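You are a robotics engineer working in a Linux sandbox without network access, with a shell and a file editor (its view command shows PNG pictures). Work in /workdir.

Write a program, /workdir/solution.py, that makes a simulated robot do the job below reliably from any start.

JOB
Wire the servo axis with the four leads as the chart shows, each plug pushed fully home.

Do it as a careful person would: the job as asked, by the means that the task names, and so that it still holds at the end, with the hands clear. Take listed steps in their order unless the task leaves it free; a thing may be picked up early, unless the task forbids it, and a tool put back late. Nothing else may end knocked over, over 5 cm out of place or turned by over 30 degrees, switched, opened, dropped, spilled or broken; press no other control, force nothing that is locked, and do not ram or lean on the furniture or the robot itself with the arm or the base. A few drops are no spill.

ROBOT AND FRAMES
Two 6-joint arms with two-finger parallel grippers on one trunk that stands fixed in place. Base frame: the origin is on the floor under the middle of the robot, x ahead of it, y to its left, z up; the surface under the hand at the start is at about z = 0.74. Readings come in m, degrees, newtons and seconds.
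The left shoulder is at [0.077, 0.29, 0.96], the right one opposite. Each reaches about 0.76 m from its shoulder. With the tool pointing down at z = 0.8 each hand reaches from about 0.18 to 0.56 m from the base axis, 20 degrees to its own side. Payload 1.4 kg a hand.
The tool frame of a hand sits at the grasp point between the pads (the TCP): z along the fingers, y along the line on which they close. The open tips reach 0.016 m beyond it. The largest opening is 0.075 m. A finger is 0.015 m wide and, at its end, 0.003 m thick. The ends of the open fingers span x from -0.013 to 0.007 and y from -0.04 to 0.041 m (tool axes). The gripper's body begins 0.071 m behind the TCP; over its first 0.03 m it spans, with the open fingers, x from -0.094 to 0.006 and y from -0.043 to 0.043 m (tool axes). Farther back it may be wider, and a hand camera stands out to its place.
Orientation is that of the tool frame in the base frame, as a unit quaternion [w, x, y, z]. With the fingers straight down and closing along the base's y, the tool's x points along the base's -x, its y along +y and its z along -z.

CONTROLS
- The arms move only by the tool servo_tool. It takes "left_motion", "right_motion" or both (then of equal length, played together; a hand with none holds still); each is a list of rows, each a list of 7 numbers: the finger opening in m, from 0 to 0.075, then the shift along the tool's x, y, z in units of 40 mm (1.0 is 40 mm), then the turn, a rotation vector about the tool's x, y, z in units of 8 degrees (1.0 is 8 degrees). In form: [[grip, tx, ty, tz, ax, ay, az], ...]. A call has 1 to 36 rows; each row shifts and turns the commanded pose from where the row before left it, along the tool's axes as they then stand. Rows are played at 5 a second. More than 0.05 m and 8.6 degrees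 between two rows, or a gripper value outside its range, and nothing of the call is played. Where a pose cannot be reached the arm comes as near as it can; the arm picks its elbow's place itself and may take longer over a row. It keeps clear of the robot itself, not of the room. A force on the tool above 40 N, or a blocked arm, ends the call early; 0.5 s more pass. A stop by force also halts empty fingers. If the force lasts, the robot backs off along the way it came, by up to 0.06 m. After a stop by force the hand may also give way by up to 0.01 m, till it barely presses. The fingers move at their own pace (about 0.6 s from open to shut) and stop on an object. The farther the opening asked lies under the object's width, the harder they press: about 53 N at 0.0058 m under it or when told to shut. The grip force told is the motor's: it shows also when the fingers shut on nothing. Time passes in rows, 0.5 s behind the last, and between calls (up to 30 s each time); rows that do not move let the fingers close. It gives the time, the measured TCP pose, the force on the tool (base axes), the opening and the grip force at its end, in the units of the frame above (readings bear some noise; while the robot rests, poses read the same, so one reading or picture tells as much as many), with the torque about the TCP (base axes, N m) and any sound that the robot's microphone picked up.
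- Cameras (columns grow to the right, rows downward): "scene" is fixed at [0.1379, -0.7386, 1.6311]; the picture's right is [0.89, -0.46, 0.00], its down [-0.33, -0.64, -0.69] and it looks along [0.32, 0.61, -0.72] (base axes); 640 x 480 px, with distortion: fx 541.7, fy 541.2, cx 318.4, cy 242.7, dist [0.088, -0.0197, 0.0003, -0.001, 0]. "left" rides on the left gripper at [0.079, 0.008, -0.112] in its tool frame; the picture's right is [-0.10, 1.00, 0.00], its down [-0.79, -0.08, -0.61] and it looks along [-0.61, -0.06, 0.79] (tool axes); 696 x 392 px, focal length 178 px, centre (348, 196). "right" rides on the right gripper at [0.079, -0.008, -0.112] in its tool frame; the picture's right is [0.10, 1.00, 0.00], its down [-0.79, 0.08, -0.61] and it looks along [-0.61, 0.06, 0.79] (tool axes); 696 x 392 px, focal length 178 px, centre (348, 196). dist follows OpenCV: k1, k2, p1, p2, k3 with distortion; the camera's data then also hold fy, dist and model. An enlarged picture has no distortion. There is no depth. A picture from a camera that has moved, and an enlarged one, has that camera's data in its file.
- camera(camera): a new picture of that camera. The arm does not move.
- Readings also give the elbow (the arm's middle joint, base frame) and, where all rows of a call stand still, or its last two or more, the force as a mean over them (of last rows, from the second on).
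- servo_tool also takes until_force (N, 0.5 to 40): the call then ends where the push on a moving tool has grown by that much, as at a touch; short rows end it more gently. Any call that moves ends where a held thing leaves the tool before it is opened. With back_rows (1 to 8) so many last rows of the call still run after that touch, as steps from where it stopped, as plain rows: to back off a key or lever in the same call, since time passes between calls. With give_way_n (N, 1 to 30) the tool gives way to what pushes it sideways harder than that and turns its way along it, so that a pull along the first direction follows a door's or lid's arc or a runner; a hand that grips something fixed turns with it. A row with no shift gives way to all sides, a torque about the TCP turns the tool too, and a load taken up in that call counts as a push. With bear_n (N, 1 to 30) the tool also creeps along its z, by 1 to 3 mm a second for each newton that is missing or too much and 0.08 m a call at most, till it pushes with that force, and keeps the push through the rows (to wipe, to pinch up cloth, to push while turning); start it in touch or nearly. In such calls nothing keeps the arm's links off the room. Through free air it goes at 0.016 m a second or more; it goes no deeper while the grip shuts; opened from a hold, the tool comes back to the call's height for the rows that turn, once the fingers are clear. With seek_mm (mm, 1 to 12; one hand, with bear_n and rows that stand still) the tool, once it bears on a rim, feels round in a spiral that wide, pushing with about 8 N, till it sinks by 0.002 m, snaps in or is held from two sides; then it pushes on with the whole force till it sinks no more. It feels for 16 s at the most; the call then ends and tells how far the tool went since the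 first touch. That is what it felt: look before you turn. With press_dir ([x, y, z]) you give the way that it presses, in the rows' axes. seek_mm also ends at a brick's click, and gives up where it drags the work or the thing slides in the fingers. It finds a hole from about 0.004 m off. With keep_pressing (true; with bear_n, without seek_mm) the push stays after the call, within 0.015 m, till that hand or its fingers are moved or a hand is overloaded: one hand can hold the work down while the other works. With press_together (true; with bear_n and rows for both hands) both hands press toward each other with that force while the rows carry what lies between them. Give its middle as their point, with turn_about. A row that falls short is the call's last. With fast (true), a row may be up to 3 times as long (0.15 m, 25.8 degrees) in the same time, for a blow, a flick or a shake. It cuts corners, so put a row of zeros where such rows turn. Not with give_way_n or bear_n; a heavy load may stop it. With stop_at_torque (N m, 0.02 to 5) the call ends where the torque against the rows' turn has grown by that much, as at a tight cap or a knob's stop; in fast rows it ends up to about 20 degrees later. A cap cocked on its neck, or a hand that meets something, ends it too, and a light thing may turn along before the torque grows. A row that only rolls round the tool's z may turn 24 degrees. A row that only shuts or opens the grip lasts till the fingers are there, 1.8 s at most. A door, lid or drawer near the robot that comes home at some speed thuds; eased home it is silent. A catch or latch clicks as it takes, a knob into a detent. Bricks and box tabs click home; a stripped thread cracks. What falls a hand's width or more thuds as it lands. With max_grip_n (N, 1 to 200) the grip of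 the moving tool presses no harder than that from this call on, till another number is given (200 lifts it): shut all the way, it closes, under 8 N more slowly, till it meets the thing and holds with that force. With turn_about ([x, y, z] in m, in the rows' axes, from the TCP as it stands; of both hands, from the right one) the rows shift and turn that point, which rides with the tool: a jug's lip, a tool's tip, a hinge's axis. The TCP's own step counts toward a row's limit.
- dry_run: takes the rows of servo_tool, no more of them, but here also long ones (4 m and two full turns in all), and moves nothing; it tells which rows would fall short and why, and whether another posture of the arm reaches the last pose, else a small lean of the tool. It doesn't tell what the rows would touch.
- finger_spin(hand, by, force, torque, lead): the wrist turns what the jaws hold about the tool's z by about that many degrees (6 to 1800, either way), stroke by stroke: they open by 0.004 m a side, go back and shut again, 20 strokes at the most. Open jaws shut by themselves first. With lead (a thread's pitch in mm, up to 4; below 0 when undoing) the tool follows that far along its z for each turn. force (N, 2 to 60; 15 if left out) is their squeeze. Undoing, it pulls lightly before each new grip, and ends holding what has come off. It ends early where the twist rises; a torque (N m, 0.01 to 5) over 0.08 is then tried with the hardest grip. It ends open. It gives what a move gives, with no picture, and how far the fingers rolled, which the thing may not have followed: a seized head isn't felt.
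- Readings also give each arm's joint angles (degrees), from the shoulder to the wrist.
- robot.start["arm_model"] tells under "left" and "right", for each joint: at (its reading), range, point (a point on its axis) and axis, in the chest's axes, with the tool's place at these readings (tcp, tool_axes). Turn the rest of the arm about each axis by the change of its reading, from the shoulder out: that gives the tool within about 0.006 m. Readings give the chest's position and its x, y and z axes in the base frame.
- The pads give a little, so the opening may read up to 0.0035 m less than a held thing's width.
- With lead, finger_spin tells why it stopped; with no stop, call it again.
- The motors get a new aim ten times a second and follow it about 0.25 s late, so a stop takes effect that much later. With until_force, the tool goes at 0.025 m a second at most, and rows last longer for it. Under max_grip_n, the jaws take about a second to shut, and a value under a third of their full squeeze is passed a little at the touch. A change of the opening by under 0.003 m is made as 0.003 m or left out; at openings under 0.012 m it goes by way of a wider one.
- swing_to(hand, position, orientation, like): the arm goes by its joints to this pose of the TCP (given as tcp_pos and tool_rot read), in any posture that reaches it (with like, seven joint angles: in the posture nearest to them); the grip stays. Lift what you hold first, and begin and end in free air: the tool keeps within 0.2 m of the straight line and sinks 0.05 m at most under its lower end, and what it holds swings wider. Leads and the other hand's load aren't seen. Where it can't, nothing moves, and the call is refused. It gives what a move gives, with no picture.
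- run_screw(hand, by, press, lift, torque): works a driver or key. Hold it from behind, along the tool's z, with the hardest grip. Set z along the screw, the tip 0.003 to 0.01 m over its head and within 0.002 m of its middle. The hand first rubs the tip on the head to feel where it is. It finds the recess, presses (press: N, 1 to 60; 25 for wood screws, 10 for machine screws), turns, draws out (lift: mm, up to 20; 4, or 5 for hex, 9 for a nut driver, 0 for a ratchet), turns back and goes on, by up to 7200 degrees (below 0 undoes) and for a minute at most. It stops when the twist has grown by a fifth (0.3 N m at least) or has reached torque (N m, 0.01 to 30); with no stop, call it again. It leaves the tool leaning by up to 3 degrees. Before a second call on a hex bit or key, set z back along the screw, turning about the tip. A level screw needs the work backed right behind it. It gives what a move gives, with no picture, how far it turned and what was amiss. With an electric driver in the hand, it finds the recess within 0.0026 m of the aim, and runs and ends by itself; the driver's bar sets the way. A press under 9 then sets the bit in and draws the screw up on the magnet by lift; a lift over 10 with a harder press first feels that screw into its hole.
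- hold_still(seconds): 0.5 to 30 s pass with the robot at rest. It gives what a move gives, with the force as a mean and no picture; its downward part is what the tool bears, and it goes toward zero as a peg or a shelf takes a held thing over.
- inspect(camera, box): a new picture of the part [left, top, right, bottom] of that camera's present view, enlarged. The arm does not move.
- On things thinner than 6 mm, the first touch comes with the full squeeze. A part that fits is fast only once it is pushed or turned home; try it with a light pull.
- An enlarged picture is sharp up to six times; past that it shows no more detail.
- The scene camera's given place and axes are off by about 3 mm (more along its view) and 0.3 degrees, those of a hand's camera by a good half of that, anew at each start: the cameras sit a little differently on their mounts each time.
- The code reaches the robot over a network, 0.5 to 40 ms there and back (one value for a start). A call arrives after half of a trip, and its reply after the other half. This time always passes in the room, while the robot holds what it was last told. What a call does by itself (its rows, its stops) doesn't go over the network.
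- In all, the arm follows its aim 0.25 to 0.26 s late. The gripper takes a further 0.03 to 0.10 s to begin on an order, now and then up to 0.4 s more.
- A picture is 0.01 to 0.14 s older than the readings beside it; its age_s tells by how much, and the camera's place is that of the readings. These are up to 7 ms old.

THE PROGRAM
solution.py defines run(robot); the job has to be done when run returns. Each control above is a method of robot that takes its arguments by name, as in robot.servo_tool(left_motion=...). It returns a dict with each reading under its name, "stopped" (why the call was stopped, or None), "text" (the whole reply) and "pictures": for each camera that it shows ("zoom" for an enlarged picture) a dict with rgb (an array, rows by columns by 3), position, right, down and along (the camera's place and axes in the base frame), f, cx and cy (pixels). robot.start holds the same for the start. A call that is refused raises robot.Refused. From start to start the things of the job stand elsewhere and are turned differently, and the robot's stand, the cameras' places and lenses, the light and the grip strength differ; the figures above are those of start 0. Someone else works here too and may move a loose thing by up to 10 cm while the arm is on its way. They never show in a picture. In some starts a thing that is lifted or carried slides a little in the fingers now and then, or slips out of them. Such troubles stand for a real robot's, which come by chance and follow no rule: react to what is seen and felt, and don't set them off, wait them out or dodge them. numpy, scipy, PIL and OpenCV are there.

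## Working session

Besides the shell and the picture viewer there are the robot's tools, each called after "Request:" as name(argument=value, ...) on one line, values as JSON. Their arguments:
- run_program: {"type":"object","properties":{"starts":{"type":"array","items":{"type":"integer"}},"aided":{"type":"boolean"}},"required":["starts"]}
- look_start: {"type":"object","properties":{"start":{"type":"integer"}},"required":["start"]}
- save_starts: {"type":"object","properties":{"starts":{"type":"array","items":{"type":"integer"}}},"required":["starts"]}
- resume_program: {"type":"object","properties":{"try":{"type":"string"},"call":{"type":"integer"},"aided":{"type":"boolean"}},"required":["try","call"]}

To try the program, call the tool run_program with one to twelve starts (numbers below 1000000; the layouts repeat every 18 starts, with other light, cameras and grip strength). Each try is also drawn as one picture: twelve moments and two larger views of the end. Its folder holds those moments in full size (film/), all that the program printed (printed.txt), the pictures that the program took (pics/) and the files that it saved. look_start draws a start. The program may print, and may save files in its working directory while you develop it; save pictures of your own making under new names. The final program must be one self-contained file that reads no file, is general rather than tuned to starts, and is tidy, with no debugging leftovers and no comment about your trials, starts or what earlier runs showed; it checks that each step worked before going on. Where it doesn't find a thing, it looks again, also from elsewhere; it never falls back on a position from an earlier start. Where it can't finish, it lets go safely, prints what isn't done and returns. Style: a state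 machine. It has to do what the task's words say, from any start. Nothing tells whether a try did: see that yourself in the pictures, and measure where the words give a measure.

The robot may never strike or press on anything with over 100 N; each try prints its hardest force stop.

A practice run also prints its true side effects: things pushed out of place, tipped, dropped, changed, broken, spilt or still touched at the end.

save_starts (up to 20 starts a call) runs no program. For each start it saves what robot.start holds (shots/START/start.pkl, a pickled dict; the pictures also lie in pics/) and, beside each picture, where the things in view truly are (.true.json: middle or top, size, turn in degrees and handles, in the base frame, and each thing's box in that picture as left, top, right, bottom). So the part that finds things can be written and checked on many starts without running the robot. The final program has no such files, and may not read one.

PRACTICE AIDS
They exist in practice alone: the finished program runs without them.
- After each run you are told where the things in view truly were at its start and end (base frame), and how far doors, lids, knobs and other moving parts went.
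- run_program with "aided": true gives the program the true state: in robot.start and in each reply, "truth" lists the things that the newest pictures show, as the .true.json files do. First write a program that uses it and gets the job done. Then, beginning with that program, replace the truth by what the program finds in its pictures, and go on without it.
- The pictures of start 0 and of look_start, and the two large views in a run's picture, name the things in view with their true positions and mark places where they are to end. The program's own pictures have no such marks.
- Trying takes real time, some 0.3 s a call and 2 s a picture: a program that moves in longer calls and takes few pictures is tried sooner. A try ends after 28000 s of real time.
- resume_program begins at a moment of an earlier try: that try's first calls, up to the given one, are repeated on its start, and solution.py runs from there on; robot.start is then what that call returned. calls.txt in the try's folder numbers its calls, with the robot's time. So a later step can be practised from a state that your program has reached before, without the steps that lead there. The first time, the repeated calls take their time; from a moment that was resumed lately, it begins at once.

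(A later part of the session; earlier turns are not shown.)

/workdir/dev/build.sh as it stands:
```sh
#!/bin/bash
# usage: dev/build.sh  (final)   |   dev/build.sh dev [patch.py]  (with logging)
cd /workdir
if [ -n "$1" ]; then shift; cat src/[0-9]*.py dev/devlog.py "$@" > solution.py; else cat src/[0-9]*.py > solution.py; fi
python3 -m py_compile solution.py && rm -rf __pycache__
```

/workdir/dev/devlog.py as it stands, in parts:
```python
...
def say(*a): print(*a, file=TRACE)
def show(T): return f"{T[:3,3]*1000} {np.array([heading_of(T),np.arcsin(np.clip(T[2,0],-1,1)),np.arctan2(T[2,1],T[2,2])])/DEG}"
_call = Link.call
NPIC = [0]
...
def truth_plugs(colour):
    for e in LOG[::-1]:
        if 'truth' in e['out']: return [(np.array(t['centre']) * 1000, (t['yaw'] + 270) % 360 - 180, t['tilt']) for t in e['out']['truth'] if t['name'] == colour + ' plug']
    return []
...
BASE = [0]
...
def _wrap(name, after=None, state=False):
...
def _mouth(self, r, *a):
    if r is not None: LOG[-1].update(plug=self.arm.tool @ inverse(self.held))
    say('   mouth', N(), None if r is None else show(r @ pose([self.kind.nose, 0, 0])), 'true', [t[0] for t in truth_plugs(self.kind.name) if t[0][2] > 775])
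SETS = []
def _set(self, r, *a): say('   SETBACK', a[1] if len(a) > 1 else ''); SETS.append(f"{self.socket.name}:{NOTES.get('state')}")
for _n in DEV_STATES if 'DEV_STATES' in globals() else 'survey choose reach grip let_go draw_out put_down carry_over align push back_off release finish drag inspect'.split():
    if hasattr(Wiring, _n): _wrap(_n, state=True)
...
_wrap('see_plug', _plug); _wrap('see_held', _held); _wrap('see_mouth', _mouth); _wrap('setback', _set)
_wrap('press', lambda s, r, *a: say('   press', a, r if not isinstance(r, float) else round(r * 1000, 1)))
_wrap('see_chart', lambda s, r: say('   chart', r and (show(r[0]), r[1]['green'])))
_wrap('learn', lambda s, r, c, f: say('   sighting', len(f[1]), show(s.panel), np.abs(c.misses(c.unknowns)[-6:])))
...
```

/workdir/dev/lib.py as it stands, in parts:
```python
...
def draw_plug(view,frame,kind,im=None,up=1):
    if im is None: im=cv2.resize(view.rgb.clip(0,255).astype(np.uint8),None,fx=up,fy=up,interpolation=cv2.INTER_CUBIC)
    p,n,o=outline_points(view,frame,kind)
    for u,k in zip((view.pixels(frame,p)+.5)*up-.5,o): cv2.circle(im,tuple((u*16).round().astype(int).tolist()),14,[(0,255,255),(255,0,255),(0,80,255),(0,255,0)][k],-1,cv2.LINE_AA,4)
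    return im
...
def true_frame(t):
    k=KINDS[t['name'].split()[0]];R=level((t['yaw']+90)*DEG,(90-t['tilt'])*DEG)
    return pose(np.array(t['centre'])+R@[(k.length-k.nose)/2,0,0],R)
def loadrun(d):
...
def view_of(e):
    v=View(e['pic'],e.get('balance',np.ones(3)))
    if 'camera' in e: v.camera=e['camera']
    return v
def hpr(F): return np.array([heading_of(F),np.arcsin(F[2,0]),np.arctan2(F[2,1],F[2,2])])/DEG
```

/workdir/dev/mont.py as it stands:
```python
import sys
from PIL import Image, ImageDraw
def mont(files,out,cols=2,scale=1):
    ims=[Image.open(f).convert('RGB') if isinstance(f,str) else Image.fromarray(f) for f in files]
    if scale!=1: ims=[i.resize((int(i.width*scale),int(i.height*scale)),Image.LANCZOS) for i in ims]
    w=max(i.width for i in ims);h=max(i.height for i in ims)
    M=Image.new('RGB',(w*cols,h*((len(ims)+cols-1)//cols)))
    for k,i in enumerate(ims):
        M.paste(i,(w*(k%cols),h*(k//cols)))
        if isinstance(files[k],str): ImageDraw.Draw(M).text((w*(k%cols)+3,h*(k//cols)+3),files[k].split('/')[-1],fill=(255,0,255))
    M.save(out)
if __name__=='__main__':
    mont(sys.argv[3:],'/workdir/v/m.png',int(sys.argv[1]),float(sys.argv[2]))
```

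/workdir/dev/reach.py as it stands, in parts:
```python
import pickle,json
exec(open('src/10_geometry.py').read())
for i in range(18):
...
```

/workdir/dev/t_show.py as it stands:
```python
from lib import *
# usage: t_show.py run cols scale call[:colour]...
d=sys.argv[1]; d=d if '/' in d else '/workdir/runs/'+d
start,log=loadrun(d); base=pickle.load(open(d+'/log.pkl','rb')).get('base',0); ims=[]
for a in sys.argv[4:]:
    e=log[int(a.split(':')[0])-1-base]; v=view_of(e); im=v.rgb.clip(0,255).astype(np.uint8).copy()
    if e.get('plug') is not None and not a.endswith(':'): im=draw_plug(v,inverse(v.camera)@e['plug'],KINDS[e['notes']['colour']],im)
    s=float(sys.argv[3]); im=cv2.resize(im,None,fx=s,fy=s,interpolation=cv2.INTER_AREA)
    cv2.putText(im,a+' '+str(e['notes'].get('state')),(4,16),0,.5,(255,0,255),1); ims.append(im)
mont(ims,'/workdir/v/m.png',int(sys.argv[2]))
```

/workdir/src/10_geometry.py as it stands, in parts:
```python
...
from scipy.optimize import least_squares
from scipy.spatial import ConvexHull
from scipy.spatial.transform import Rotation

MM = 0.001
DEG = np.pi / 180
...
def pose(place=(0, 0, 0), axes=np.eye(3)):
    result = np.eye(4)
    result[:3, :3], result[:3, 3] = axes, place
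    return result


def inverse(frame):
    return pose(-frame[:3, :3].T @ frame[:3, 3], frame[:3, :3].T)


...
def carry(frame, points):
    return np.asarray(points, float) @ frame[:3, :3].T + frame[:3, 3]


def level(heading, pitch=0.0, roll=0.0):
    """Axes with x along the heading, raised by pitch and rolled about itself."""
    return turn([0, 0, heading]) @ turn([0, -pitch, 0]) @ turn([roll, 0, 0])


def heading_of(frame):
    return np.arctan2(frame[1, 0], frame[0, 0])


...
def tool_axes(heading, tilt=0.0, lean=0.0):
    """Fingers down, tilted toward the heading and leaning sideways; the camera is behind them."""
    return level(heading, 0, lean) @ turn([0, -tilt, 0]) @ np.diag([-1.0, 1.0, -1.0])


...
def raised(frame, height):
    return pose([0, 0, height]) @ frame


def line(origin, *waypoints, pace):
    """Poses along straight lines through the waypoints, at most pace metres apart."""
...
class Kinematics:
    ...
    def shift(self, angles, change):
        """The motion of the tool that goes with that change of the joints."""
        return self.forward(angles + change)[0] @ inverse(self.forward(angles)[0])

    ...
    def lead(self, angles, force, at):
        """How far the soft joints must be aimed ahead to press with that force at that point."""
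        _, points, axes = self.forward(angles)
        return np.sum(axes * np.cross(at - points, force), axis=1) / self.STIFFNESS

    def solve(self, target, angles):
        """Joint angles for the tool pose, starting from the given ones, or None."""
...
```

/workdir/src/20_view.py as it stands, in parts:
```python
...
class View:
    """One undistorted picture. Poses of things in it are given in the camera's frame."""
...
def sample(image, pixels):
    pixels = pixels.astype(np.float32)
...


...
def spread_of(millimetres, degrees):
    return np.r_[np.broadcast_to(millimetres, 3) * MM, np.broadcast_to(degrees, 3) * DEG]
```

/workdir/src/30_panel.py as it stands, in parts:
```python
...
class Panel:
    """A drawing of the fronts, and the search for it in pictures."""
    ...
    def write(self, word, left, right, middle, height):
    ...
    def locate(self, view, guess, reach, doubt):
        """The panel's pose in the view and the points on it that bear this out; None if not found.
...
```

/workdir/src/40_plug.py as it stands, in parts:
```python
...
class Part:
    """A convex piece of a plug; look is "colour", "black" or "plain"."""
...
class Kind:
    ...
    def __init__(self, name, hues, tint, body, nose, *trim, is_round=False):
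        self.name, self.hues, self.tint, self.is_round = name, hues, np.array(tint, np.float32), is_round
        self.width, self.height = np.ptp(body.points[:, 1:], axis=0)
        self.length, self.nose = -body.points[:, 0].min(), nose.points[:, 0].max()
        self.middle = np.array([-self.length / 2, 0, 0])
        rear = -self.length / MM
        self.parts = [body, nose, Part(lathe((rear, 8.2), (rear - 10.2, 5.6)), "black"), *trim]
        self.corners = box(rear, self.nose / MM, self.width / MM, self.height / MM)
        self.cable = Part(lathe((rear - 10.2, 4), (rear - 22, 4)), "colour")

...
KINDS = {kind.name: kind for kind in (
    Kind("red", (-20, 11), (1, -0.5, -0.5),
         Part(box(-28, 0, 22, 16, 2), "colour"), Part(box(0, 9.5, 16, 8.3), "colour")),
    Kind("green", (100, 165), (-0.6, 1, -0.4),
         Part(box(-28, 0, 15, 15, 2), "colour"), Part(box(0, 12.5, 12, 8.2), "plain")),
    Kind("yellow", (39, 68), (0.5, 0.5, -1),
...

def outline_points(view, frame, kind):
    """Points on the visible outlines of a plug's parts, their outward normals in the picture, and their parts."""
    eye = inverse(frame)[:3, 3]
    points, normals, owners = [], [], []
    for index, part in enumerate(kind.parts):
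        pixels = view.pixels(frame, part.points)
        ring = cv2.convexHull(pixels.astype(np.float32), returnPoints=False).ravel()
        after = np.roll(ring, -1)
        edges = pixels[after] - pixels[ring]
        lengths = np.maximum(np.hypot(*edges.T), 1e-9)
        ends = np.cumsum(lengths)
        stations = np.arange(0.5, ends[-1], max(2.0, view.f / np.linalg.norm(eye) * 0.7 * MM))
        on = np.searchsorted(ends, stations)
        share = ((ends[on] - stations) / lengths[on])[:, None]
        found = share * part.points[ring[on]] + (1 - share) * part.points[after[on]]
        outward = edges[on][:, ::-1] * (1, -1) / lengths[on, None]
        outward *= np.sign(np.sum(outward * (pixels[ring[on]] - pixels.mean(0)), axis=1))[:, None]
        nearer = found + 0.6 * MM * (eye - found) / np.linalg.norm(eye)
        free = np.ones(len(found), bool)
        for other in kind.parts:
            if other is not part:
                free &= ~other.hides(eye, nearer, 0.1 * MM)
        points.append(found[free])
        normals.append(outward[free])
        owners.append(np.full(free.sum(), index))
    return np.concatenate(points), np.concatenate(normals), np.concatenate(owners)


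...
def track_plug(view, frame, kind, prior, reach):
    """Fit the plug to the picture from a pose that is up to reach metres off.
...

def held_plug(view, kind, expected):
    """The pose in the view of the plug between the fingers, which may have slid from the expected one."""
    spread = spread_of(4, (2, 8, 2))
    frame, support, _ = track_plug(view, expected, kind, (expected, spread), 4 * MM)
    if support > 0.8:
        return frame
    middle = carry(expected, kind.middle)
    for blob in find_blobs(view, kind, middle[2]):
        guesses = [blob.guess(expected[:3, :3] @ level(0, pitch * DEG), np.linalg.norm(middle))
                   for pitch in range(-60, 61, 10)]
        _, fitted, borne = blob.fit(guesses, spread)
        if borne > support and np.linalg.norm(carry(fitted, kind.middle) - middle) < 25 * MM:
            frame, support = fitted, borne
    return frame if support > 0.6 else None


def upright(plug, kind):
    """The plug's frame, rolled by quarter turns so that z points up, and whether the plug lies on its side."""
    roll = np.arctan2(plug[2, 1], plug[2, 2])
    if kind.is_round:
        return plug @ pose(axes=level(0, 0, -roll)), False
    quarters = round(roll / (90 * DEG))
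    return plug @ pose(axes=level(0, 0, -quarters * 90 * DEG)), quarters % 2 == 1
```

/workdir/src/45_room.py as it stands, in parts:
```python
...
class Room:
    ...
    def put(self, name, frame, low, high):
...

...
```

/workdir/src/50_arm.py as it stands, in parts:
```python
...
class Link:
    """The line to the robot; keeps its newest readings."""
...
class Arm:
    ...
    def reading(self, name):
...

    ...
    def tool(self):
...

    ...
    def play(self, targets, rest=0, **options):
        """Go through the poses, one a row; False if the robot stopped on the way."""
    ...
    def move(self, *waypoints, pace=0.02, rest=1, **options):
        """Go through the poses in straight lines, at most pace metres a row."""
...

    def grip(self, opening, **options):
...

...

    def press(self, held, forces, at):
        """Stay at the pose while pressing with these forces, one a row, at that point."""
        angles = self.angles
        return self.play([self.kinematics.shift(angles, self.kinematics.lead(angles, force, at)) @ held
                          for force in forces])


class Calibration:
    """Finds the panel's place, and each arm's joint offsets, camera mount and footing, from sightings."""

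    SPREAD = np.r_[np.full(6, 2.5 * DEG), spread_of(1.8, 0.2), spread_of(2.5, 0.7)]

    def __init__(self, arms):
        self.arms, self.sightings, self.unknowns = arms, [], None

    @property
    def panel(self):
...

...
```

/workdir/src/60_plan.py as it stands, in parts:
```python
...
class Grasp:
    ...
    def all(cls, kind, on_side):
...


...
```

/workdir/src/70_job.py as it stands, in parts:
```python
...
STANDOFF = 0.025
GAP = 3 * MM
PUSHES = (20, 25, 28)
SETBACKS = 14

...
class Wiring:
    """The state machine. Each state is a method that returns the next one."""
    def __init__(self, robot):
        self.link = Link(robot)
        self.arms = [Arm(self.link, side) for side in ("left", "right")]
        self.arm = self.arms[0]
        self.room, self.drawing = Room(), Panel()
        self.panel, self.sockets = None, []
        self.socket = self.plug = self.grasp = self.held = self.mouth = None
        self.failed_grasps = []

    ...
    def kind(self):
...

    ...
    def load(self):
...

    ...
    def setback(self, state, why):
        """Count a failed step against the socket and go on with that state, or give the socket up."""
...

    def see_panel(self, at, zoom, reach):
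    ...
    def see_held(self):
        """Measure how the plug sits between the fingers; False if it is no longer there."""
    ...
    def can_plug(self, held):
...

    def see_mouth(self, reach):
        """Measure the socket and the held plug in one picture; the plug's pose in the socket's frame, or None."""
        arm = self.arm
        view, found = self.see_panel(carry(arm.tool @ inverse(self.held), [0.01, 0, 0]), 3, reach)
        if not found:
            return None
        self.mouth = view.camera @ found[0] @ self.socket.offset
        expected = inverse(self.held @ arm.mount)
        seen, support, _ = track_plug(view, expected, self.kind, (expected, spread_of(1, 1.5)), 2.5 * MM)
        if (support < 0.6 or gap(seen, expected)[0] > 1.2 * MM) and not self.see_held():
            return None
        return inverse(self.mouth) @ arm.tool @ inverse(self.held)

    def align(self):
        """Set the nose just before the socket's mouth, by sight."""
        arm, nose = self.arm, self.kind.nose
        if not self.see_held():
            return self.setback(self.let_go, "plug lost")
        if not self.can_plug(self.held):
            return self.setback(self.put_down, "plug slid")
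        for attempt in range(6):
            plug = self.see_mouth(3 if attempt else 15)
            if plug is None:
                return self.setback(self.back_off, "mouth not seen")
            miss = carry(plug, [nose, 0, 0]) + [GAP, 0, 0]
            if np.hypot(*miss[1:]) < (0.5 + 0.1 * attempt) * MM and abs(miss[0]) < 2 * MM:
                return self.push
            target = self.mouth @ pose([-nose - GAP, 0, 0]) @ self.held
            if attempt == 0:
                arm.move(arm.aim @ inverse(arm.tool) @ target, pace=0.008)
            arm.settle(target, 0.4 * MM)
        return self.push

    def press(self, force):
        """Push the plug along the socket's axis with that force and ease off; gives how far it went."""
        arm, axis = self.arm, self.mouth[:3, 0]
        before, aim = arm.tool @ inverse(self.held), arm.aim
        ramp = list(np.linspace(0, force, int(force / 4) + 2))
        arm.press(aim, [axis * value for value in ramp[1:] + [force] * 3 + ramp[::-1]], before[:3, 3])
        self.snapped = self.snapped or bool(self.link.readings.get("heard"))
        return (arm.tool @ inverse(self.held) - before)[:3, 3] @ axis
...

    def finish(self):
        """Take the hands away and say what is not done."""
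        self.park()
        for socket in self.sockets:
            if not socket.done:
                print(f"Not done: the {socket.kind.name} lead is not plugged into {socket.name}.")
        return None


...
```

View /workdir/v/m.png

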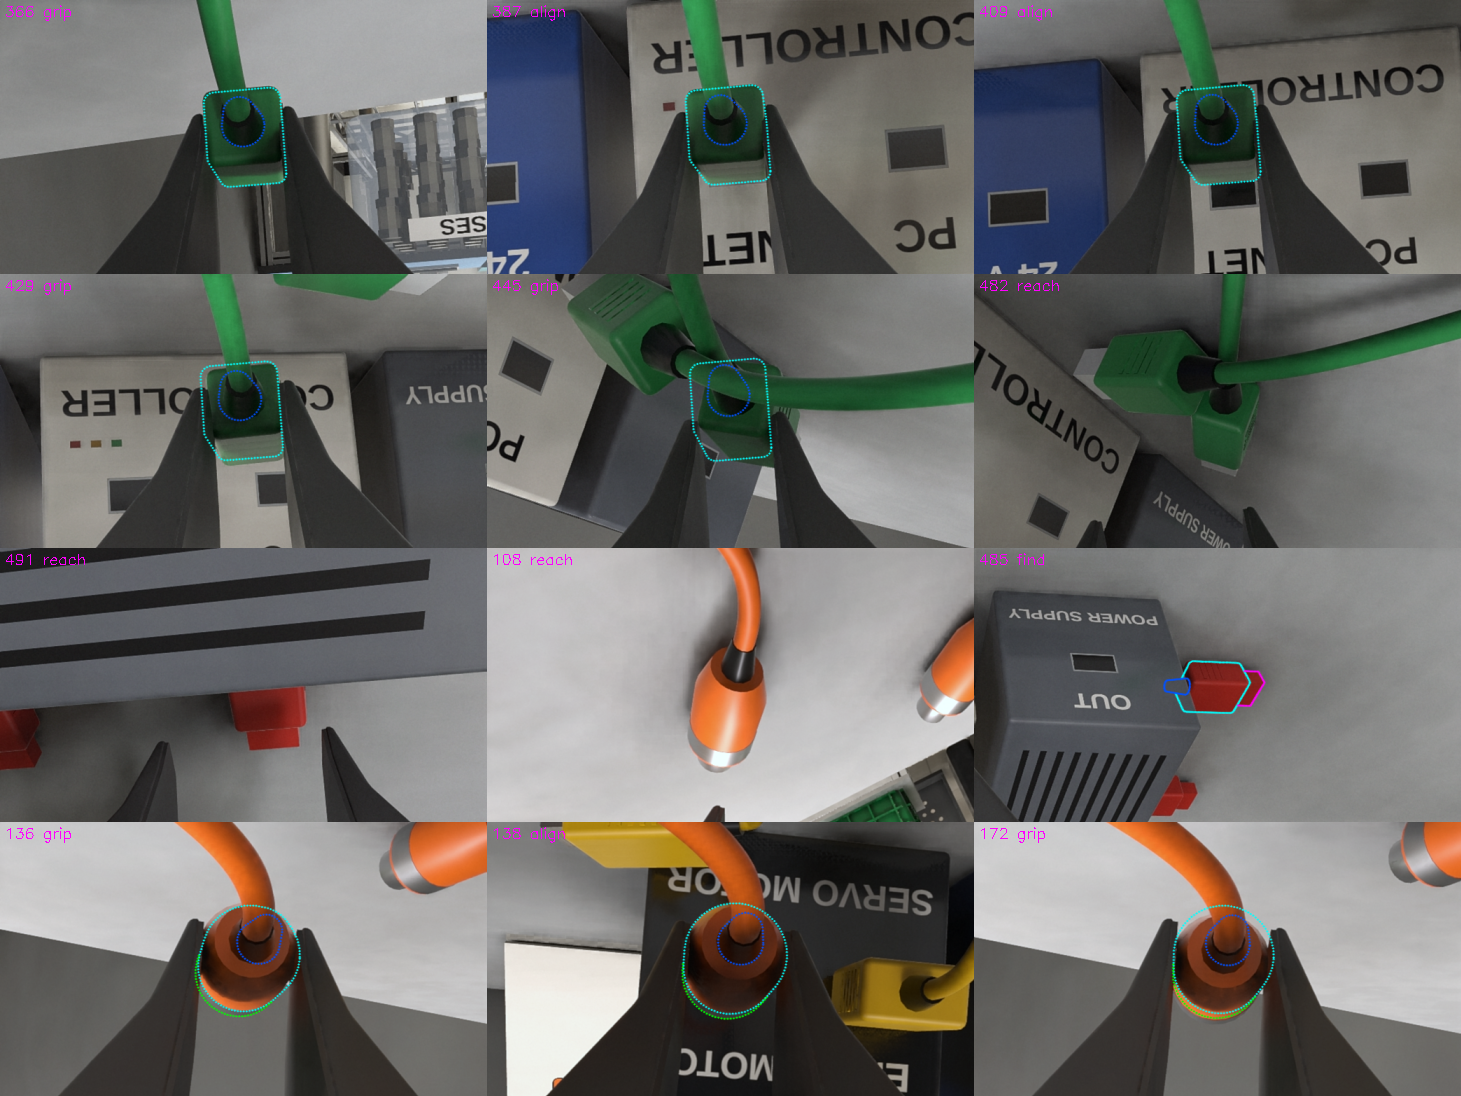

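```bash
cd /workdir; python3 - <<'E'
s=open('src/50_arm.py').read()
a=s.index("    def press(self, held, forces, at):"); b=s.index("class Calibration")
s=s[:a]+'''    def pressing(self, anchor, forces, at):
        """Poses to aim at in order to stay at the anchor while pressing with these forces at that point."""
        angles = self.kinematics.solve(anchor, self.angles)
        angles = self.angles if angles is None else angles
        return [self.kinematics.shift(angles, self.kinematics.lead(angles, force, at)) @ anchor for force in forces]


'''+s[b:]
open('src/50_arm.py','w').write(s)
s=open('src/70_job.py').read()
a=s.index("    def see_mouth(self, reach):"); b=s.index("    def finish(self):")
s=s[:a]+'''    def see_mouth(self, reach):
        """Measure the socket from the hand; gives where the held plug's tip is in the socket's frame, or None."""
        view, found = self.see_panel(carry(self.arm.tool @ inverse(self.held), [0.01, 0, 0]), 3, reach)
        if not found:
            return None
        self.mouth = view.camera @ found[0] @ self.socket.offset
        return carry(inverse(self.mouth) @ self.arm.tool @ inverse(self.held), [self.kind.nose, 0, 0])

    def hand_for(self, tip):
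        """The tool's pose that holds the plug straight with its tip at that place in the socket's frame."""
        return self.mouth @ pose(np.subtract(tip, [self.kind.nose, 0, 0])) @ self.held

    def pressing(self, forces):
        """Rows that press the plug, where it is, with these forces in the socket's axes."""
        forces = [self.mouth[:3, :3] @ (force if np.ndim(force) else [force, 0, 0]) for force in forces]
        return self.arm.pressing(self.anchor, forces, carry(self.anchor @ inverse(self.held), [0, 0, 0]))

    def peck(self, anchor):
        """Run the plug up to the pose in one even move, lean on it lightly, and see where its tip is."""
        arm, axis = self.arm, self.mouth[:3, 0]
        rows = [arm.aim] if self.anchor is None else self.pressing([TOUCH / 2, 0])
        self.anchor = anchor
        start = pose(-RUN_UP * axis) @ anchor
        rows += line(rows[-1], start, pace=0.008) + line(start, anchor, pace=0.003)
        arm.play(rows + self.pressing(TOUCH * np.array([0, 0.25, 0.5, 0.75, 1, 1, 1])))
        return self.see_mouth(6)

    def align(self):
        """Look at the plug in the hand and at the socket before it."""
        if not self.see_held():
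            return self.setback(self.let_go, "plug lost")
        if not self.can_plug(self.held):
            return self.setback(self.put_down, "plug slid")
        if self.see_mouth(15) is None:
            return self.setback(self.put_down, "mouth not seen")
        return self.enter

    def enter(self):
        """Touch the panel above the socket to learn its depth, then try for the mouth till the nose sinks in."""
        self.anchor, aim = None, np.array([2 * MM, 0, 9 * MM])
        tip = self.peck(self.hand_for(aim))
        if tip is None or abs(tip[0]) > 6 * MM:
            return self.setback(self.back_off, "panel not felt")
        sight = carry(self.held @ self.arm.mount, [0, 0, 0])
        self.held = pose(tip[0] * sight / sight[0]) @ self.held
        tip -= tip[0] * sight / sight[0]
        spots = np.stack(np.meshgrid(2, *[np.arange(-4, 4.1, 0.5)] * 2), -1).reshape(-1, 3) * MM
        odds = 1 / (1 + (spots[:, 1] / (0.8 * MM)) ** 2 + (spots[:, 2] / (1.3 * MM)) ** 2) ** 2
        for attempt in range(PECKS):
            step = (aim - tip) * (0, 1, 1) * (0.6 if attempt else 1) + spots[np.argmax(odds)] - aim
            aim = spots[np.argmax(odds)]
            tip = self.peck(pose(self.mouth[:3, :3] @ step) @ self.anchor)
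            if tip is None:
                break
            if tip[0] > 1.3 * MM:
                self.anchor = self.hand_for(tip * (1, 0.5, 0.5))
                return self.push
            odds *= 1 - 0.8 * np.exp(-np.sum((spots - tip)[:, 1:] ** 2, axis=1) / (1.2 * MM) ** 2)
        return self.setback(self.back_off, "mouth not found")

    def push(self):
        """Push harder and harder, wiggling the plug so that it does not bind, till it snaps home."""
        for force in PUSHES:
            ramp = list(np.arange(TOUCH + 3, force, 3.5))
            wiggle = [(force, 1.5 * np.cos(angle), 2.5 * np.sin(angle)) for angle in np.arange(12) * 60 * DEG]
            self.arm.play(self.pressing(ramp + [force] * 2 + wiggle + [force] + ramp[::-1] + [TOUCH] * 2))
            snapped = self.link.readings.get("heard")
            tip = self.see_mouth(8)
            if tip is None:
                break
            self.anchor = self.hand_for(tip * (1, 0.3, 0.3))
            if snapped:
                return self.release
        return self.setback(self.back_off, "not home")

    def back_off(self):
        """Draw the plug back from the panel for another try."""
        self.arm.play(self.pressing([TOUCH / 2, 0, -3, -6, -9, -9, -9, -6]))
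        self.arm.move(self.hand_for([-STANDOFF, 0, 0]), pace=0.012)
        return self.align

    def release(self):
        """Open the fingers and draw them back and up."""
        arm, socket = self.arm, self.socket
        arm.play(self.pressing([TOUCH, 10, 12, 12, 12, 8, 4, 2, 1]))
        arm.grip(self.grasp.width + 10 * MM)
        self.held = self.plug = None
        arm.move(pose(-0.02 * self.panel[:3, 0]) @ raised(self.anchor, 0.05), pace=0.01)
        socket.done = True
        half = np.array([socket.kind.width, socket.kind.height]) / 2
        self.room.put(socket.name, self.panel @ socket.offset, (-socket.kind.length - 0.01, *-half), (0, *half))
        self.see_panel(carry(self.panel @ socket.offset, socket.kind.middle), 3, 5)
        return self.choose

'''+s[b:]
s=s.replace("GAP = 3 * MM\nPUSHES = (20, 25, 28)\n","RUN_UP = 0.015\nTOUCH = 6\nPECKS = 10\nPUSHES = (14, 17, 20, 23, 26)\n")
s=s.replace("self.held = self.mouth = None","self.held = self.mouth = self.anchor = None")
open('src/70_job.py','w').write(s)
s=open('dev/devlog.py').read()
s=s.replace("None if r is None else show(r @ pose([self.kind.nose, 0, 0])), 'true', [t[0] for t in truth_plugs(self.kind.name) if t[0][2] > 775])","None if r is None else r * 1000, hpr(inverse(self.mouth) @ self.arm.tool @ inverse(self.held)) if r is not None else '', 'F', np.array(self.arm.reading('wrist_force')), 'true', *[f'{t[0]} {t[1]:.0f} {t[2]}' for t in truth_plugs(self.kind.name) if t[0][2] > 775 and abs(t[0][1] - 1000 * self.arm.tool[1, 3]) < 25])")
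s=s.replace("_call = Link.call","def hpr(T): return np.array([heading_of(T),np.arcsin(np.clip(T[2,0],-1,1)),np.arctan2(T[2,1],T[2,2])])/DEG\n_call = Link.call")
s=s.replace("_wrap('press', lambda s, r, *a: say('   press', a, r if not isinstance(r, float) else round(r * 1000, 1)))\n","_wrap('release', lambda s, r: say('   after', *[f'{t[0]} {t[1]:.0f} {t[2]}' for t in truth_plugs(s.kind.name)]))\n")
s=s.replace("align push back_off","align enter push back_off")
open('dev/devlog.py','w').write(s)
E
cat > dev/p2.py <<'E'
RESUME=('021_start10',49)
FRESH=dict(anchor=None)
Wiring.choose=lambda self: None
E
dev/build.sh dev dev/p2.py
```

```text
(no output)
```

Request:
resume_program(try="021_start10", call=49, aided=true)

```text
start 10: the program ran to its end; ended at 123 s after 14 calls; force stops 0; side effects: none; picture: runs/023_start10/film.png
truly, at the start (base frame, m): red power lead middle [0.5, 0.399, 0.744]; red plug middle [0.512, 0.51, 0.748], turned -30.0 degrees; red plug middle [0.59, 0.465, 0.748], turned -30.0 degrees; green network lead middle [0.317, 0.257, 0.743]; green plug middle [0.292, 0.367, 0.747], turned -10.0 degrees; green plug middle [0.38, 0.351, 0.747], turned -10.0 degrees; yellow encoder lead middle [0.416, -0.233, 0.743]; yellow plug middle [0.393, -0.342, 0.747], turned -168.0 degrees; yellow plug middle [0.481, -0.324, 0.747], turned -168.0 degrees; orange motor lead middle [0.54, -0.354, 0.745]; orange plug middle [0.515, -0.467, 0.75], turned -166.0 degrees; orange plug middle [0.603, -0.445, 0.75], turned -166.0 degrees
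truly, at the end (base frame, m): red power lead middle [0.372, 0.22, 0.756]; red plug middle [0.466, 0.242, 0.785], turned -90.0 degrees; red plug middle [0.425, 0.294, 0.748], turned -19.0 degrees; green network lead middle [0.317, 0.257, 0.743]; green plug middle [0.292, 0.367, 0.747], turned -10.0 degrees; green plug middle [0.38, 0.351, 0.747], turned -10.0 degrees; yellow encoder lead middle [0.416, -0.233, 0.743]; yellow plug middle [0.393, -0.342, 0.747], turned -168.0 degrees; yellow plug middle [0.481, -0.324, 0.747], turned -168.0 degrees; orange motor lead middle [0.54, -0.354, 0.745]; orange plug middle [0.515, -0.467, 0.75], turned -166.0 degrees; orange plug middle [0.603, -0.445, 0.75], turned -166.0 degrees; wiring chart middle [0.772, 0.103, 0.873], turned -102.0 degrees
done 1 real 70s setbacks 0
```

```bash
cd /workdir; cat $(ls -d runs/* | tail -1)/trace.txt | cut -c1-170
```

```text
resumed align drift 0.00039999999999995595
ALIGN supply OUT call 49 t=98 real=45
   held 50 True tip [-18.9  -0.5  -1.8] tilt/yaw/lean [45.2 -0.4  0.4] w 0.021
   mouth 51 [-26.8   0.   -0.2] [-0.3  0.  -0.4] F [ 0.5 -0.2  0.3] true [428. 242. 785.] 0 90
ENTER supply OUT call 51 t=98 real=46
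   mouth 53 [ 1.1 -0.6  9.5] [-0.2  0.5 -0.4] F [-4.8  0.5  0.4] true [456. 242. 794.] 0 90
   mouth 55 [1.9 0.1 0.5] [-0.2  0.4 -0.2] F [-5.2  1.1 -2.1] true [458. 242. 785.] 0 90
PUSH supply OUT call 55 t=106 real=56
   mouth 57 [4.8 0.1 0.4] [-0.   0.8 -0.1] F [-5.  -0.3 -0.4] true [461. 242. 785.] 0 90
      ! 58 None ['heard: snap']
   mouth 59 [10.   0.1  0.5] [ 0.1  0.9 -0.1] F [ 0.   0.3 -4.2] true [466. 242. 785.] 0 90
RELEASE supply OUT call 59 t=117 real=65
   after [466. 242. 785.] 0 90 [425. 294. 748.] 71 90
```

```bash
cd /workdir
cd dev; cat > t_heldset.py <<'E'
from lib import *
# dataset: 6x pictures of held plugs with their true pose in the camera (through the panel seen at the same moment)
out=[]; pan=Panel()
for d in sys.argv[1:]:
    d='/workdir/runs/'+d; start,log=loadrun(d); P=pickle.load(open(d+'/log.pkl','rb'))['panel']; rows=[]
    for i,e in enumerate(log):
        if e['name']!='inspect' or e['notes'].get('state') not in('align','push','enter') or e['pic']['f']<900: continue
        near=[x for x in (log[i-1],log[i+1]) if x['name']=='inspect' and x['pic']['f']<900]
        if not near: continue
        v=view_of(near[0]); f=pan.locate(v,inverse(v.camera)@P,15,4)
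        if not f: continue
        T=[t for t in e['out'].get('truth',[]) if t['name']==e['notes']['colour']+' plug' and np.linalg.norm(np.array(t['centre'])-e['tool'][:3,3])<.04]
        if not T: continue
        rows.append(dict(run=d,call=i+1,colour=e['notes']['colour'],pic=dict(e['pic']),balance=e['balance'],panel=f[0],true=true_frame(T[0]),mount=inverse(e['tool'])@e['camera'],old=inverse(e['camera'])@e['plug'],side=e['side'],P=P))
    out+=rows; print(d,len(rows),P[:3,3])
pickle.dump(out,open('heldset.pkl','wb'))
for r in out:
    k=KINDS[r['colour']]; mid=[(k.nose-k.length)/2,0,0]
    F=inverse(r['panel'])@r['old']; T=r['true']
    print(r['run'][-4:],r['call'],r['colour'],(carry(T,mid)-carry(F,mid))*1000,hpr(F)[:2]-hpr(T)[:2])
E
python3 t_heldset.py 020_start0 020_start10 | cut -c1-90
```

```text
/workdir/runs/020_start0 16 [ 0.48 -0.08  0.79]
/workdir/runs/020_start10 34 [ 0.48 -0.03  0.79]
art0 49 yellow [474.89 -79.3  784.27] [-0.49 -1.34]
art0 78 yellow [471.65 -79.3  785.18] [-0.21 -6.79]
art0 204 orange [471.06 -79.   784.9 ] [-3.37  4.05]
art0 227 orange [474.76 -78.94 784.42] [ -0.95 -11.86]
art0 232 orange [474.09 -79.41 785.02] [ -0.33 -11.45]
art0 278 orange [475.47 -78.93 783.91] [ 1.52 -9.82]
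art0 301 orange [476.09 -78.86 783.21] [ 2.14 -5.73]
art0 332 orange [476.59 -79.09 783.16] [ 2.95 -7.1 ]
art0 368 green [475.03 -79.31 784.54] [-0.62 -0.01]
art0 376 green [474.63 -78.8  784.92] [ 0.41 -1.55]
art0 387 green [475.24 -78.81 784.92] [ 1.13 -0.14]
art0 389 green [474.55 -79.1  784.89] [ 0.81 -0.4 ]
art0 391 green [474.53 -79.02 784.88] [ 0.61 -0.42]
art0 403 green [474.88 -79.29 784.88] [ 0.82 -1.3 ]
art0 405 green [474.83 -79.44 784.61] [ 0.59 -1.8 ]
art0 407 green [474.83 -79.44 784.61] [ 0.59 -1.8 ]
rt10 50 yellow [473.16 -29.48 785.27] [-0.56  0.71]
rt10 76 yellow [472.84 -29.32 784.98] [-1.23 -0.87]
rt10 97 yellow [472.57 -28.64 785.29] [ -1.04 -10.72]
rt10 105 yellow [472.79 -28.67 785.22] [ -1.38 -11.12]
rt10 113 yellow [473.46 -28.78 785.27] [-0.99 -7.61]
rt10 133 yellow [475.18 -29.22 785.28] [-0.19 -2.13]
rt10 164 yellow [472.98 -29.1  784.49] [-1.38  0.62]
rt10 224 yellow [475.33 -28.5  784.71] [-0.42  4.6 ]
rt10 249 yellow [472.91 -28.97 784.92] [-0.44  0.85]
rt10 271 yellow [472.57 -28.98 784.97] [-1.01 -0.91]
rt10 301 yellow [474.98 -28.5  784.76] [-0.61 -1.63]
rt10 352 orange [477.37 -29.18 784.69] [0.59 4.65]
rt10 381 orange [470.55 -29.21 785.42] [-0.43 -5.27]
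rt10 389 orange [475.41 -29.8  784.75] [-0.45 -9.52]
rt10 397 orange [476.23 -28.94 784.68] [-1.92 -5.61]
rt10 413 orange [476.42 -29.57 784.4 ] [-1.71 -5.16]
rt10 415 orange [476.32 -29.61 784.4 ] [-1.43 -5.2 ]
rt10 432 orange [476.99 -28.92 783.91] [-2.33 -9.24]
rt10 538 green [474.27 -29.11 784.99] [-0.53  0.43]
rt10 578 green [474.01 -29.23 785.15] [ 0.63 -0.15]
rt10 591 green [473.43 -28.79 785.39] [-0.45 -0.53]
rt10 596 green [473.35 -28.6  785.39] [ 0.15 -0.01]
rt10 603 green [473.15 -29.36 783.96] [ 0.48 -2.45]
rt10 670 red [473.98 -28.62 784.72] [0.47 0.12]
rt10 693 red [474.34 -29.38 785.34] [-0.01 -9.95]
rt10 695 red [474.34 -28.59 785.04] [ 0.17 -7.67]
rt10 721 red [473.12 -29.12 783.35] [ 0.15 -5.23]
rt10 723 red [470.64 -28.94 785.02] [  0.17 -10.91]
rt10 742 red [473.97 -28.74 784.09] [ 0.13 -9.05]
rt10 767 red [473.99 -28.26 782.6 ] [-0.03 -3.42]
rt10 818 red [472.71 -28.72 785.07] [-0.2  5. ]
rt10 844 red [472.17 -28.55 785.51] [-0.06 -0.63]
rt10 871 red [470.29 -29.21 785.54] [  1.03 -14.87]
rt10 887 red [470.34 -28.25 784.3 ] [  0.78 -10.11]
```

```bash
cd /workdir/dev; sed -i "s/(90-t\['tilt'\])\*DEG/(t['tilt']-90)*DEG/" lib.py; python3 t_heldset.py 020_start0 020_start10 >/dev/null; cat > t_held.py <<'E'
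from lib import *
def squared(held):
    h=held.copy(); tilt=np.arctan2(h[0,2],-h[2,2]); tip=carry(h,[0,0,.016])
    return pose(tip*(1,0,1),tool_axes(0,tilt))@pose([0,0,-.016])
S=pickle.load(open('heldset.pkl','rb')); rng=np.random.default_rng(0)
def evaluate(f,show=False):
    res={}; ims=[]
    for r in S:
        k=KINDS[r['colour']]; v=View(dict(r['pic'],rgb=np.array(Image.open(r['pic']['file']).convert('RGB'))),r['balance'])
        P=pose([.475,-.0791 if 'start0' in r['run'] else -.029,.785]); T=r['panel']@inverse(P)@r['true']
        for n in range(2):
            E=T@pose([-.02+rng.normal()*.002,0,rng.normal()*.002],level(0,rng.normal()*4*DEG))@pose([.02,0,0])
            E=inverse(squared(inverse(r['mount']@E))@r['mount'])
            F,s=f(v,k,E); D=inverse(T)@F
            res.setdefault(r['colour'],[]).append([*(carry(D,[k.nose,0,0])-[k.nose,0,0])*1000,*hpr(D)[:2],s,r['call']])
        if show and r['colour']==show: ims.append(draw_plug(v,F,k)[60:330,200:500])
    for c,a in res.items():
        a=np.array(a); print(c.ljust(7),'mean',a.mean(0)[:6],'sd',a.std(0)[:5],'min s %.2f'%a[:,5].min(),'worst z',a[np.argsort(-np.abs(a[:,2]))[:3]][:,[6,2]].ravel())
    if ims: mont(ims[:15],'/workdir/v/m.png',5)
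if __name__=='__main__':
    for sp in (spread_of((3,.7,4),(.5,8,.5)),spread_of((1.5,.7,4),(.5,5,.5))):
        print(); evaluate(lambda v,k,E: track_plug(v,E,k,(E,sp),4*MM)[:2],'orange')
E
python3 t_held.py
```

```text
yellow  mean [ 0.91 -0.17  0.6  -0.42  1.64  0.78] sd [1.17 0.36 1.17 0.53 2.8 ] min s 0.55 worst z [113.    -3.93 133.     2.53  78.     2.2 ]
orange  mean [ 0.29  0.18 -0.83 -0.15 -0.56  0.64] sd [2.05 0.4  3.74 0.6  4.99] min s 0.31 worst z [389.    -8.45 397.    -8.42 413.    -8.28]
green   mean [ 1.13 -0.42 -0.58 -0.3  -1.12  0.56] sd [1.74 0.43 1.95 0.51 3.99] min s 0.19 worst z [591.    -8.57 603.    -3.05 389.    -2.58]
red     mean [ 1.38 -0.39 -0.53 -0.19 -1.1   0.76] sd [1.07 0.4  2.2  0.42 2.35] min s 0.19 worst z [670.    -5.27 844.    -4.59 695.     3.87]

yellow  mean [ 0.5  -0.08  0.5  -0.39 -0.22  0.71] sd [2.16 0.41 2.3  0.49 4.21] min s 0.11 worst z [ 97.    -8.62 113.     4.84 113.     4.52]
orange  mean [-0.55  0.04 -0.67 -0.16 -0.45  0.62] sd [1.3  0.37 3.28 0.61 4.24] min s 0.14 worst z [397.    -8.42 413.    -7.57 389.    -7.23]
green   mean [ 0.64 -0.44 -0.19 -0.33 -1.09  0.52] sd [1.43 0.52 1.87 0.51 3.82] min s 0.15 worst z [387.     5.54 403.    -5.1  591.    -2.9 ]
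red     mean [ 0.54 -0.33 -0.22 -0.17  0.01  0.8 ] sd [0.97 0.35 2.46 0.42 4.16] min s 0.32 worst z [723.    -4.77 723.     4.06 767.     3.98]
```

View /workdir/v/m.png

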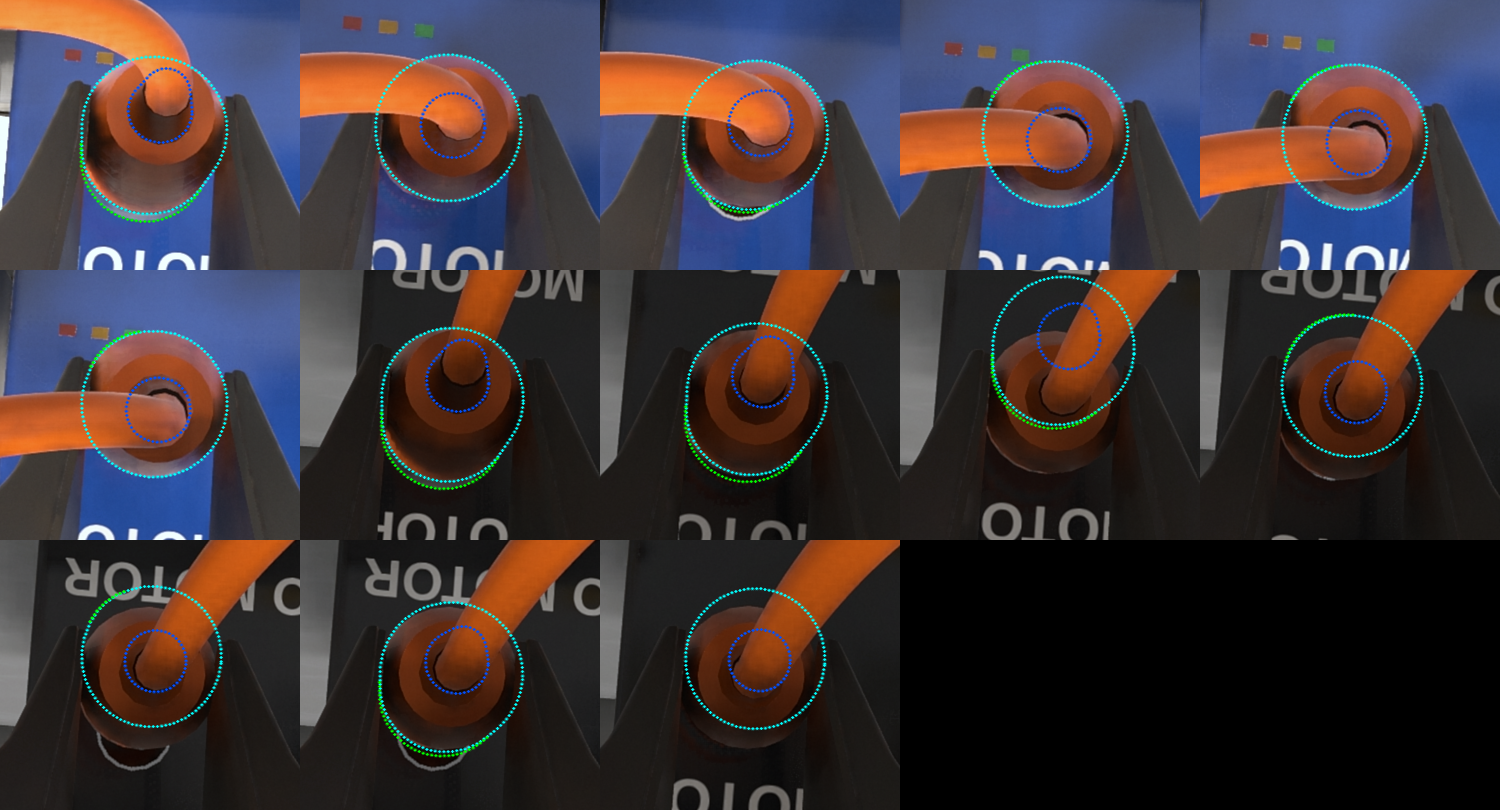

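```bash
cd /workdir; python3 - <<'E'
s=open('src/40_plug.py').read()
a=s.index("def held_plug("); b=s.index("def upright(")
s=s[:a]+'''class Edges:
    """How clearly the picture's colour changes across a direction, whatever the colours are."""

    def __init__(self, view, blur):
        smooth = np.log(cv2.GaussianBlur(view.rgb, (0, 0), blur) + 12)
        down, right = (blur * np.gradient(smooth, axis=axis) for axis in (0, 1))
        self.tensor = np.dstack([(a * b).sum(axis=2) for a, b in ((right, right), (right, down), (down, down))])

    def across(self, pixels, normals):
        xx, xy, yy = np.moveaxis(sample(self.tensor, pixels), -1, 0)
        x, y = normals.T
        square = np.maximum(xx * x * x + 2 * xy * x * y + yy * y * y, 0)
        change = np.maximum(np.sqrt(square) - np.sqrt(np.maximum(xx + yy - square, 0)), 0)
        return change / (change + 0.06)


def held_plug(view, kind, expected):
    """The pose in the view of the plug between the fingers, and how clearly it shows (0 to 1).

    The pads keep it square, but it may have slid along them or turned about the grip.
    """
    def frame_at(x, pitch):
        return expected @ pose(kind.middle + [x, 0, 0], level(0, pitch)) @ pose(-kind.middle)

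    best, sharpness = np.zeros(4), view.f / expected[2, 3]
    for blur, steps, counts in ((0.4, (3, 0.6, 0.6, 4), (2, 1, 16, 8)), (0.17, (1, 0.2, 0.2, 1), (3, 3, 6, 4))):
        edges = Edges(view, blur * MM * sharpness)
        xs, ys, zs, pitches = (middle + step * unit * np.arange(-count, count + 1)
                               for middle, step, count, unit in zip(best, steps, counts, (MM, MM, MM, DEG)))
        shifts = np.stack(np.meshgrid(0, ys, zs), -1).reshape(-1, 3)
        found = []
        for x in xs:
            for pitch in pitches:
                frame = frame_at(x, pitch)
                points, normals, _ = outline_points(view, frame, kind, kind.rear)
                pixels = view.pixels(expected, carry(inverse(expected) @ frame, points) + shifts[:, None])
                scores = edges.across(pixels, normals).mean(axis=1)
                doubt = np.log1p((x / (4 * MM)) ** 2 + (shifts[:, 2] / (3 * MM)) ** 2 + (pitch / (5 * DEG)) ** 2)
                index = np.argmax(scores - 0.02 * doubt)
                found.append((scores[index] - 0.02 * doubt[index], scores[index], x, *shifts[index, 1:], pitch))
        _, clarity, *best = max(found)
    return expected @ pose([0, *best[1:3]]) @ inverse(expected) @ frame_at(best[0], best[3]), clarity


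'''+s[b:]
s=s.replace('''def outline_points(view, frame, kind):
    """Points on the visible outlines of a plug's parts, their outward normals in the picture, and their parts."""''','''def outline_points(view, frame, kind, *more):
    """Points on the visible outlines of a plug's parts, their outward normals in the picture, and their parts."""''')
s=s.replace("    for index, part in enumerate(kind.parts):\n        pixels = view.pixels(frame, part.points)\n        ring","    for index, part in enumerate([*kind.parts, *more]):\n        pixels = view.pixels(frame, part.points)\n        ring")
s=s.replace("""        self.cable = Part(""","""        face = body.points[body.points[:, 0] < 0.7 * MM - self.length] * (0, 1, 1)
        self.rear = Part(np.concatenate([face - [self.length + x, 0, 0] for x in (0, 0.1 * MM)]), "colour")
        self.cable = Part(""")
open('src/40_plug.py','w').write(s)
E
cd dev; cat > t_held2.py <<'E'
from t_held import *
print([ (n,np.ptp(k.rear.points,axis=0)*1000) for n,k in KINDS.items()])
t=time.time(); evaluate(held_plug,sys.argv[1]); print((time.time()-t)/100)
E
python3 t_held2.py orange
```

```text
[('red', array([ 0.1 , 20.83, 14.83])), ('green', array([ 0.1 , 13.83, 13.83])), ('yellow', array([ 0.1 , 24.83, 13.83])), ('orange', array([ 0.1, 14. , 14. ]))]
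yellow  mean [-0.78 -0.43 -0.94 -0.38 -1.86  0.62] sd [1.5  0.37 2.4  0.52 3.32] min s 0.56 worst z [249.    -7.42 271.    -6.68  78.    -5.86]
orange  mean [-1.01 -0.2   0.13 -0.17 -0.11  0.54] sd [0.58 0.27 0.47 0.55 0.64] min s 0.49 worst z [381.     0.8  415.    -0.79 232.    -0.75]
green   mean [-0.76 -0.15 -2.49 -0.25 -4.04  0.51] sd [2.13 0.41 4.35 0.48 5.53] min s 0.44 worst z [403.    -9.67 538.    -9.58 387.    -8.41]
red     mean [-0.85 -0.15 -2.2  -0.13 -3.68  0.57] sd [1.63 0.38 2.71 0.46 4.27] min s 0.54 worst z [693.    -6.98 844.    -6.66 818.    -6.43]
0.3528488206863403
```

```bash
cd /workdir; python3 - <<'E'
s=open('src/40_plug.py').read()
s=s.replace('''                points, normals, _ = outline_points(view, frame, kind, kind.rear)
                pixels = view.pixels(expected, carry(inverse(expected) @ frame, points) + shifts[:, None])
                scores = edges.across(pixels, normals).mean(axis=1)
''','''                points, normals, owners = outline_points(view, frame, kind, kind.rear)
                apart = cdist(*[view.pixels(frame, points)] * 2) > 1.2 * MM * sharpness
                single = np.all(apart | (owners[:, None] <= owners), axis=1)
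                pixels = view.pixels(expected, carry(inverse(expected) @ frame, points[single]) + shifts[:, None])
                scores = (edges.across(pixels, normals[single]) - BASE).sum(axis=1) / count
''').replace("for middle, step, count, unit in zip(best, steps, counts, (MM, MM, MM, DEG)))","for middle, step, half, unit in zip(best, steps, counts, (MM, MM, MM, DEG)))").replace("np.arange(-count, count + 1)\n","np.arange(-half, half + 1)\n")
s=s.replace("    best, sharpness = np.zeros(4), view.f / expected[2, 3]\n","    best, sharpness = np.zeros(4), view.f / expected[2, 3]\n    count = len(outline_points(view, expected, kind)[0])\n")
open('src/40_plug.py','w').write(s)
s=open('src/10_geometry.py').read()
s=s.replace("from scipy.spatial import ConvexHull\n","from scipy.spatial import ConvexHull\nfrom scipy.spatial.distance import cdist\n")
open('src/10_geometry.py','w').write(s)
E
cd dev; cat > t_held2.py <<'E'
from t_held import *
import lib
for b in map(float,sys.argv[2:]):
    lib.BASE=b; evaluate(held_plug,sys.argv[1]); print()
E
python3 t_held2.py green 0.1 0.3 0.2
```

```text
yellow  mean [ 0.35 -0.36  0.15 -0.39 -0.13  0.63] sd [1.27 0.38 1.09 0.52 1.75] min s 0.50 worst z [164.    -3.75 164.    -3.33 113.     0.89]
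orange  mean [-1.32 -0.22  0.14 -0.17 -0.11  0.58] sd [0.65 0.26 0.59 0.55 0.78] min s 0.49 worst z [381.     1.18 381.     1.05 352.     0.93]
green   mean [ 0.51 -0.44  9.03 -0.25 12.96  0.48] sd [ 3.11  0.42  9.33  0.54 14.48] min s 0.40 worst z [578.    23.96 387.    22.85 368.    22.52]
red     mean [ 1.6  -0.24  0.75 -0.13  1.13  0.56] sd [2.14 0.44 1.99 0.46 3.16] min s 0.48 worst z [767.     5.43 767.     5.06 742.     4.32]

yellow  mean [ 0.69 -0.36  0.01 -0.4  -0.21  0.39] sd [1.1  0.38 1.21 0.52 1.65] min s 0.28 worst z [133.    -4.19 113.    -3.99 164.     1.05]
orange  mean [-1.1  -0.2   0.12 -0.17 -0.08  0.3 ] sd [1.21 0.28 0.65 0.55 0.85] min s 0.24 worst z [232.    -1.06 381.     0.96 352.     0.95]
green   mean [-0.91 -0.14  0.28 -0.25 -0.27  0.24] sd [1.94 0.45 2.58 0.49 3.12] min s 0.20 worst z [591.    -8.54 405.     7.88 368.     4.86]
red     mean [ 1.6  -0.29  0.09 -0.14 -0.04  0.32] sd [1.6  0.37 2.1  0.45 3.36] min s 0.25 worst z [767.     5.03 871.    -4.07 723.    -3.43]

yellow  mean [ 0.68 -0.38  0.4  -0.4   0.34  0.51] sd [1.53 0.37 0.38 0.52 0.87] min s 0.38 worst z [164.     1.32  76.     0.9  113.     0.87]
orange  mean [-1.2  -0.21  0.14 -0.17 -0.08  0.43] sd [0.87 0.28 0.6  0.55 0.74] min s 0.34 worst z [397.    -1.09 301.     1.07 227.     0.91]
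green   mean [-0.3  -0.19  1.6  -0.25  1.72  0.36] sd [2.71 0.37 3.73 0.5  5.62] min s 0.29 worst z [603.    15.98 405.     8.34 407.     7.01]
red     mean [ 1.55 -0.26  0.66 -0.13  0.94  0.43] sd [1.55 0.47 1.81 0.45 2.81] min s 0.37 worst z [767.     5.37 767.     5.27 887.     3.14]
```

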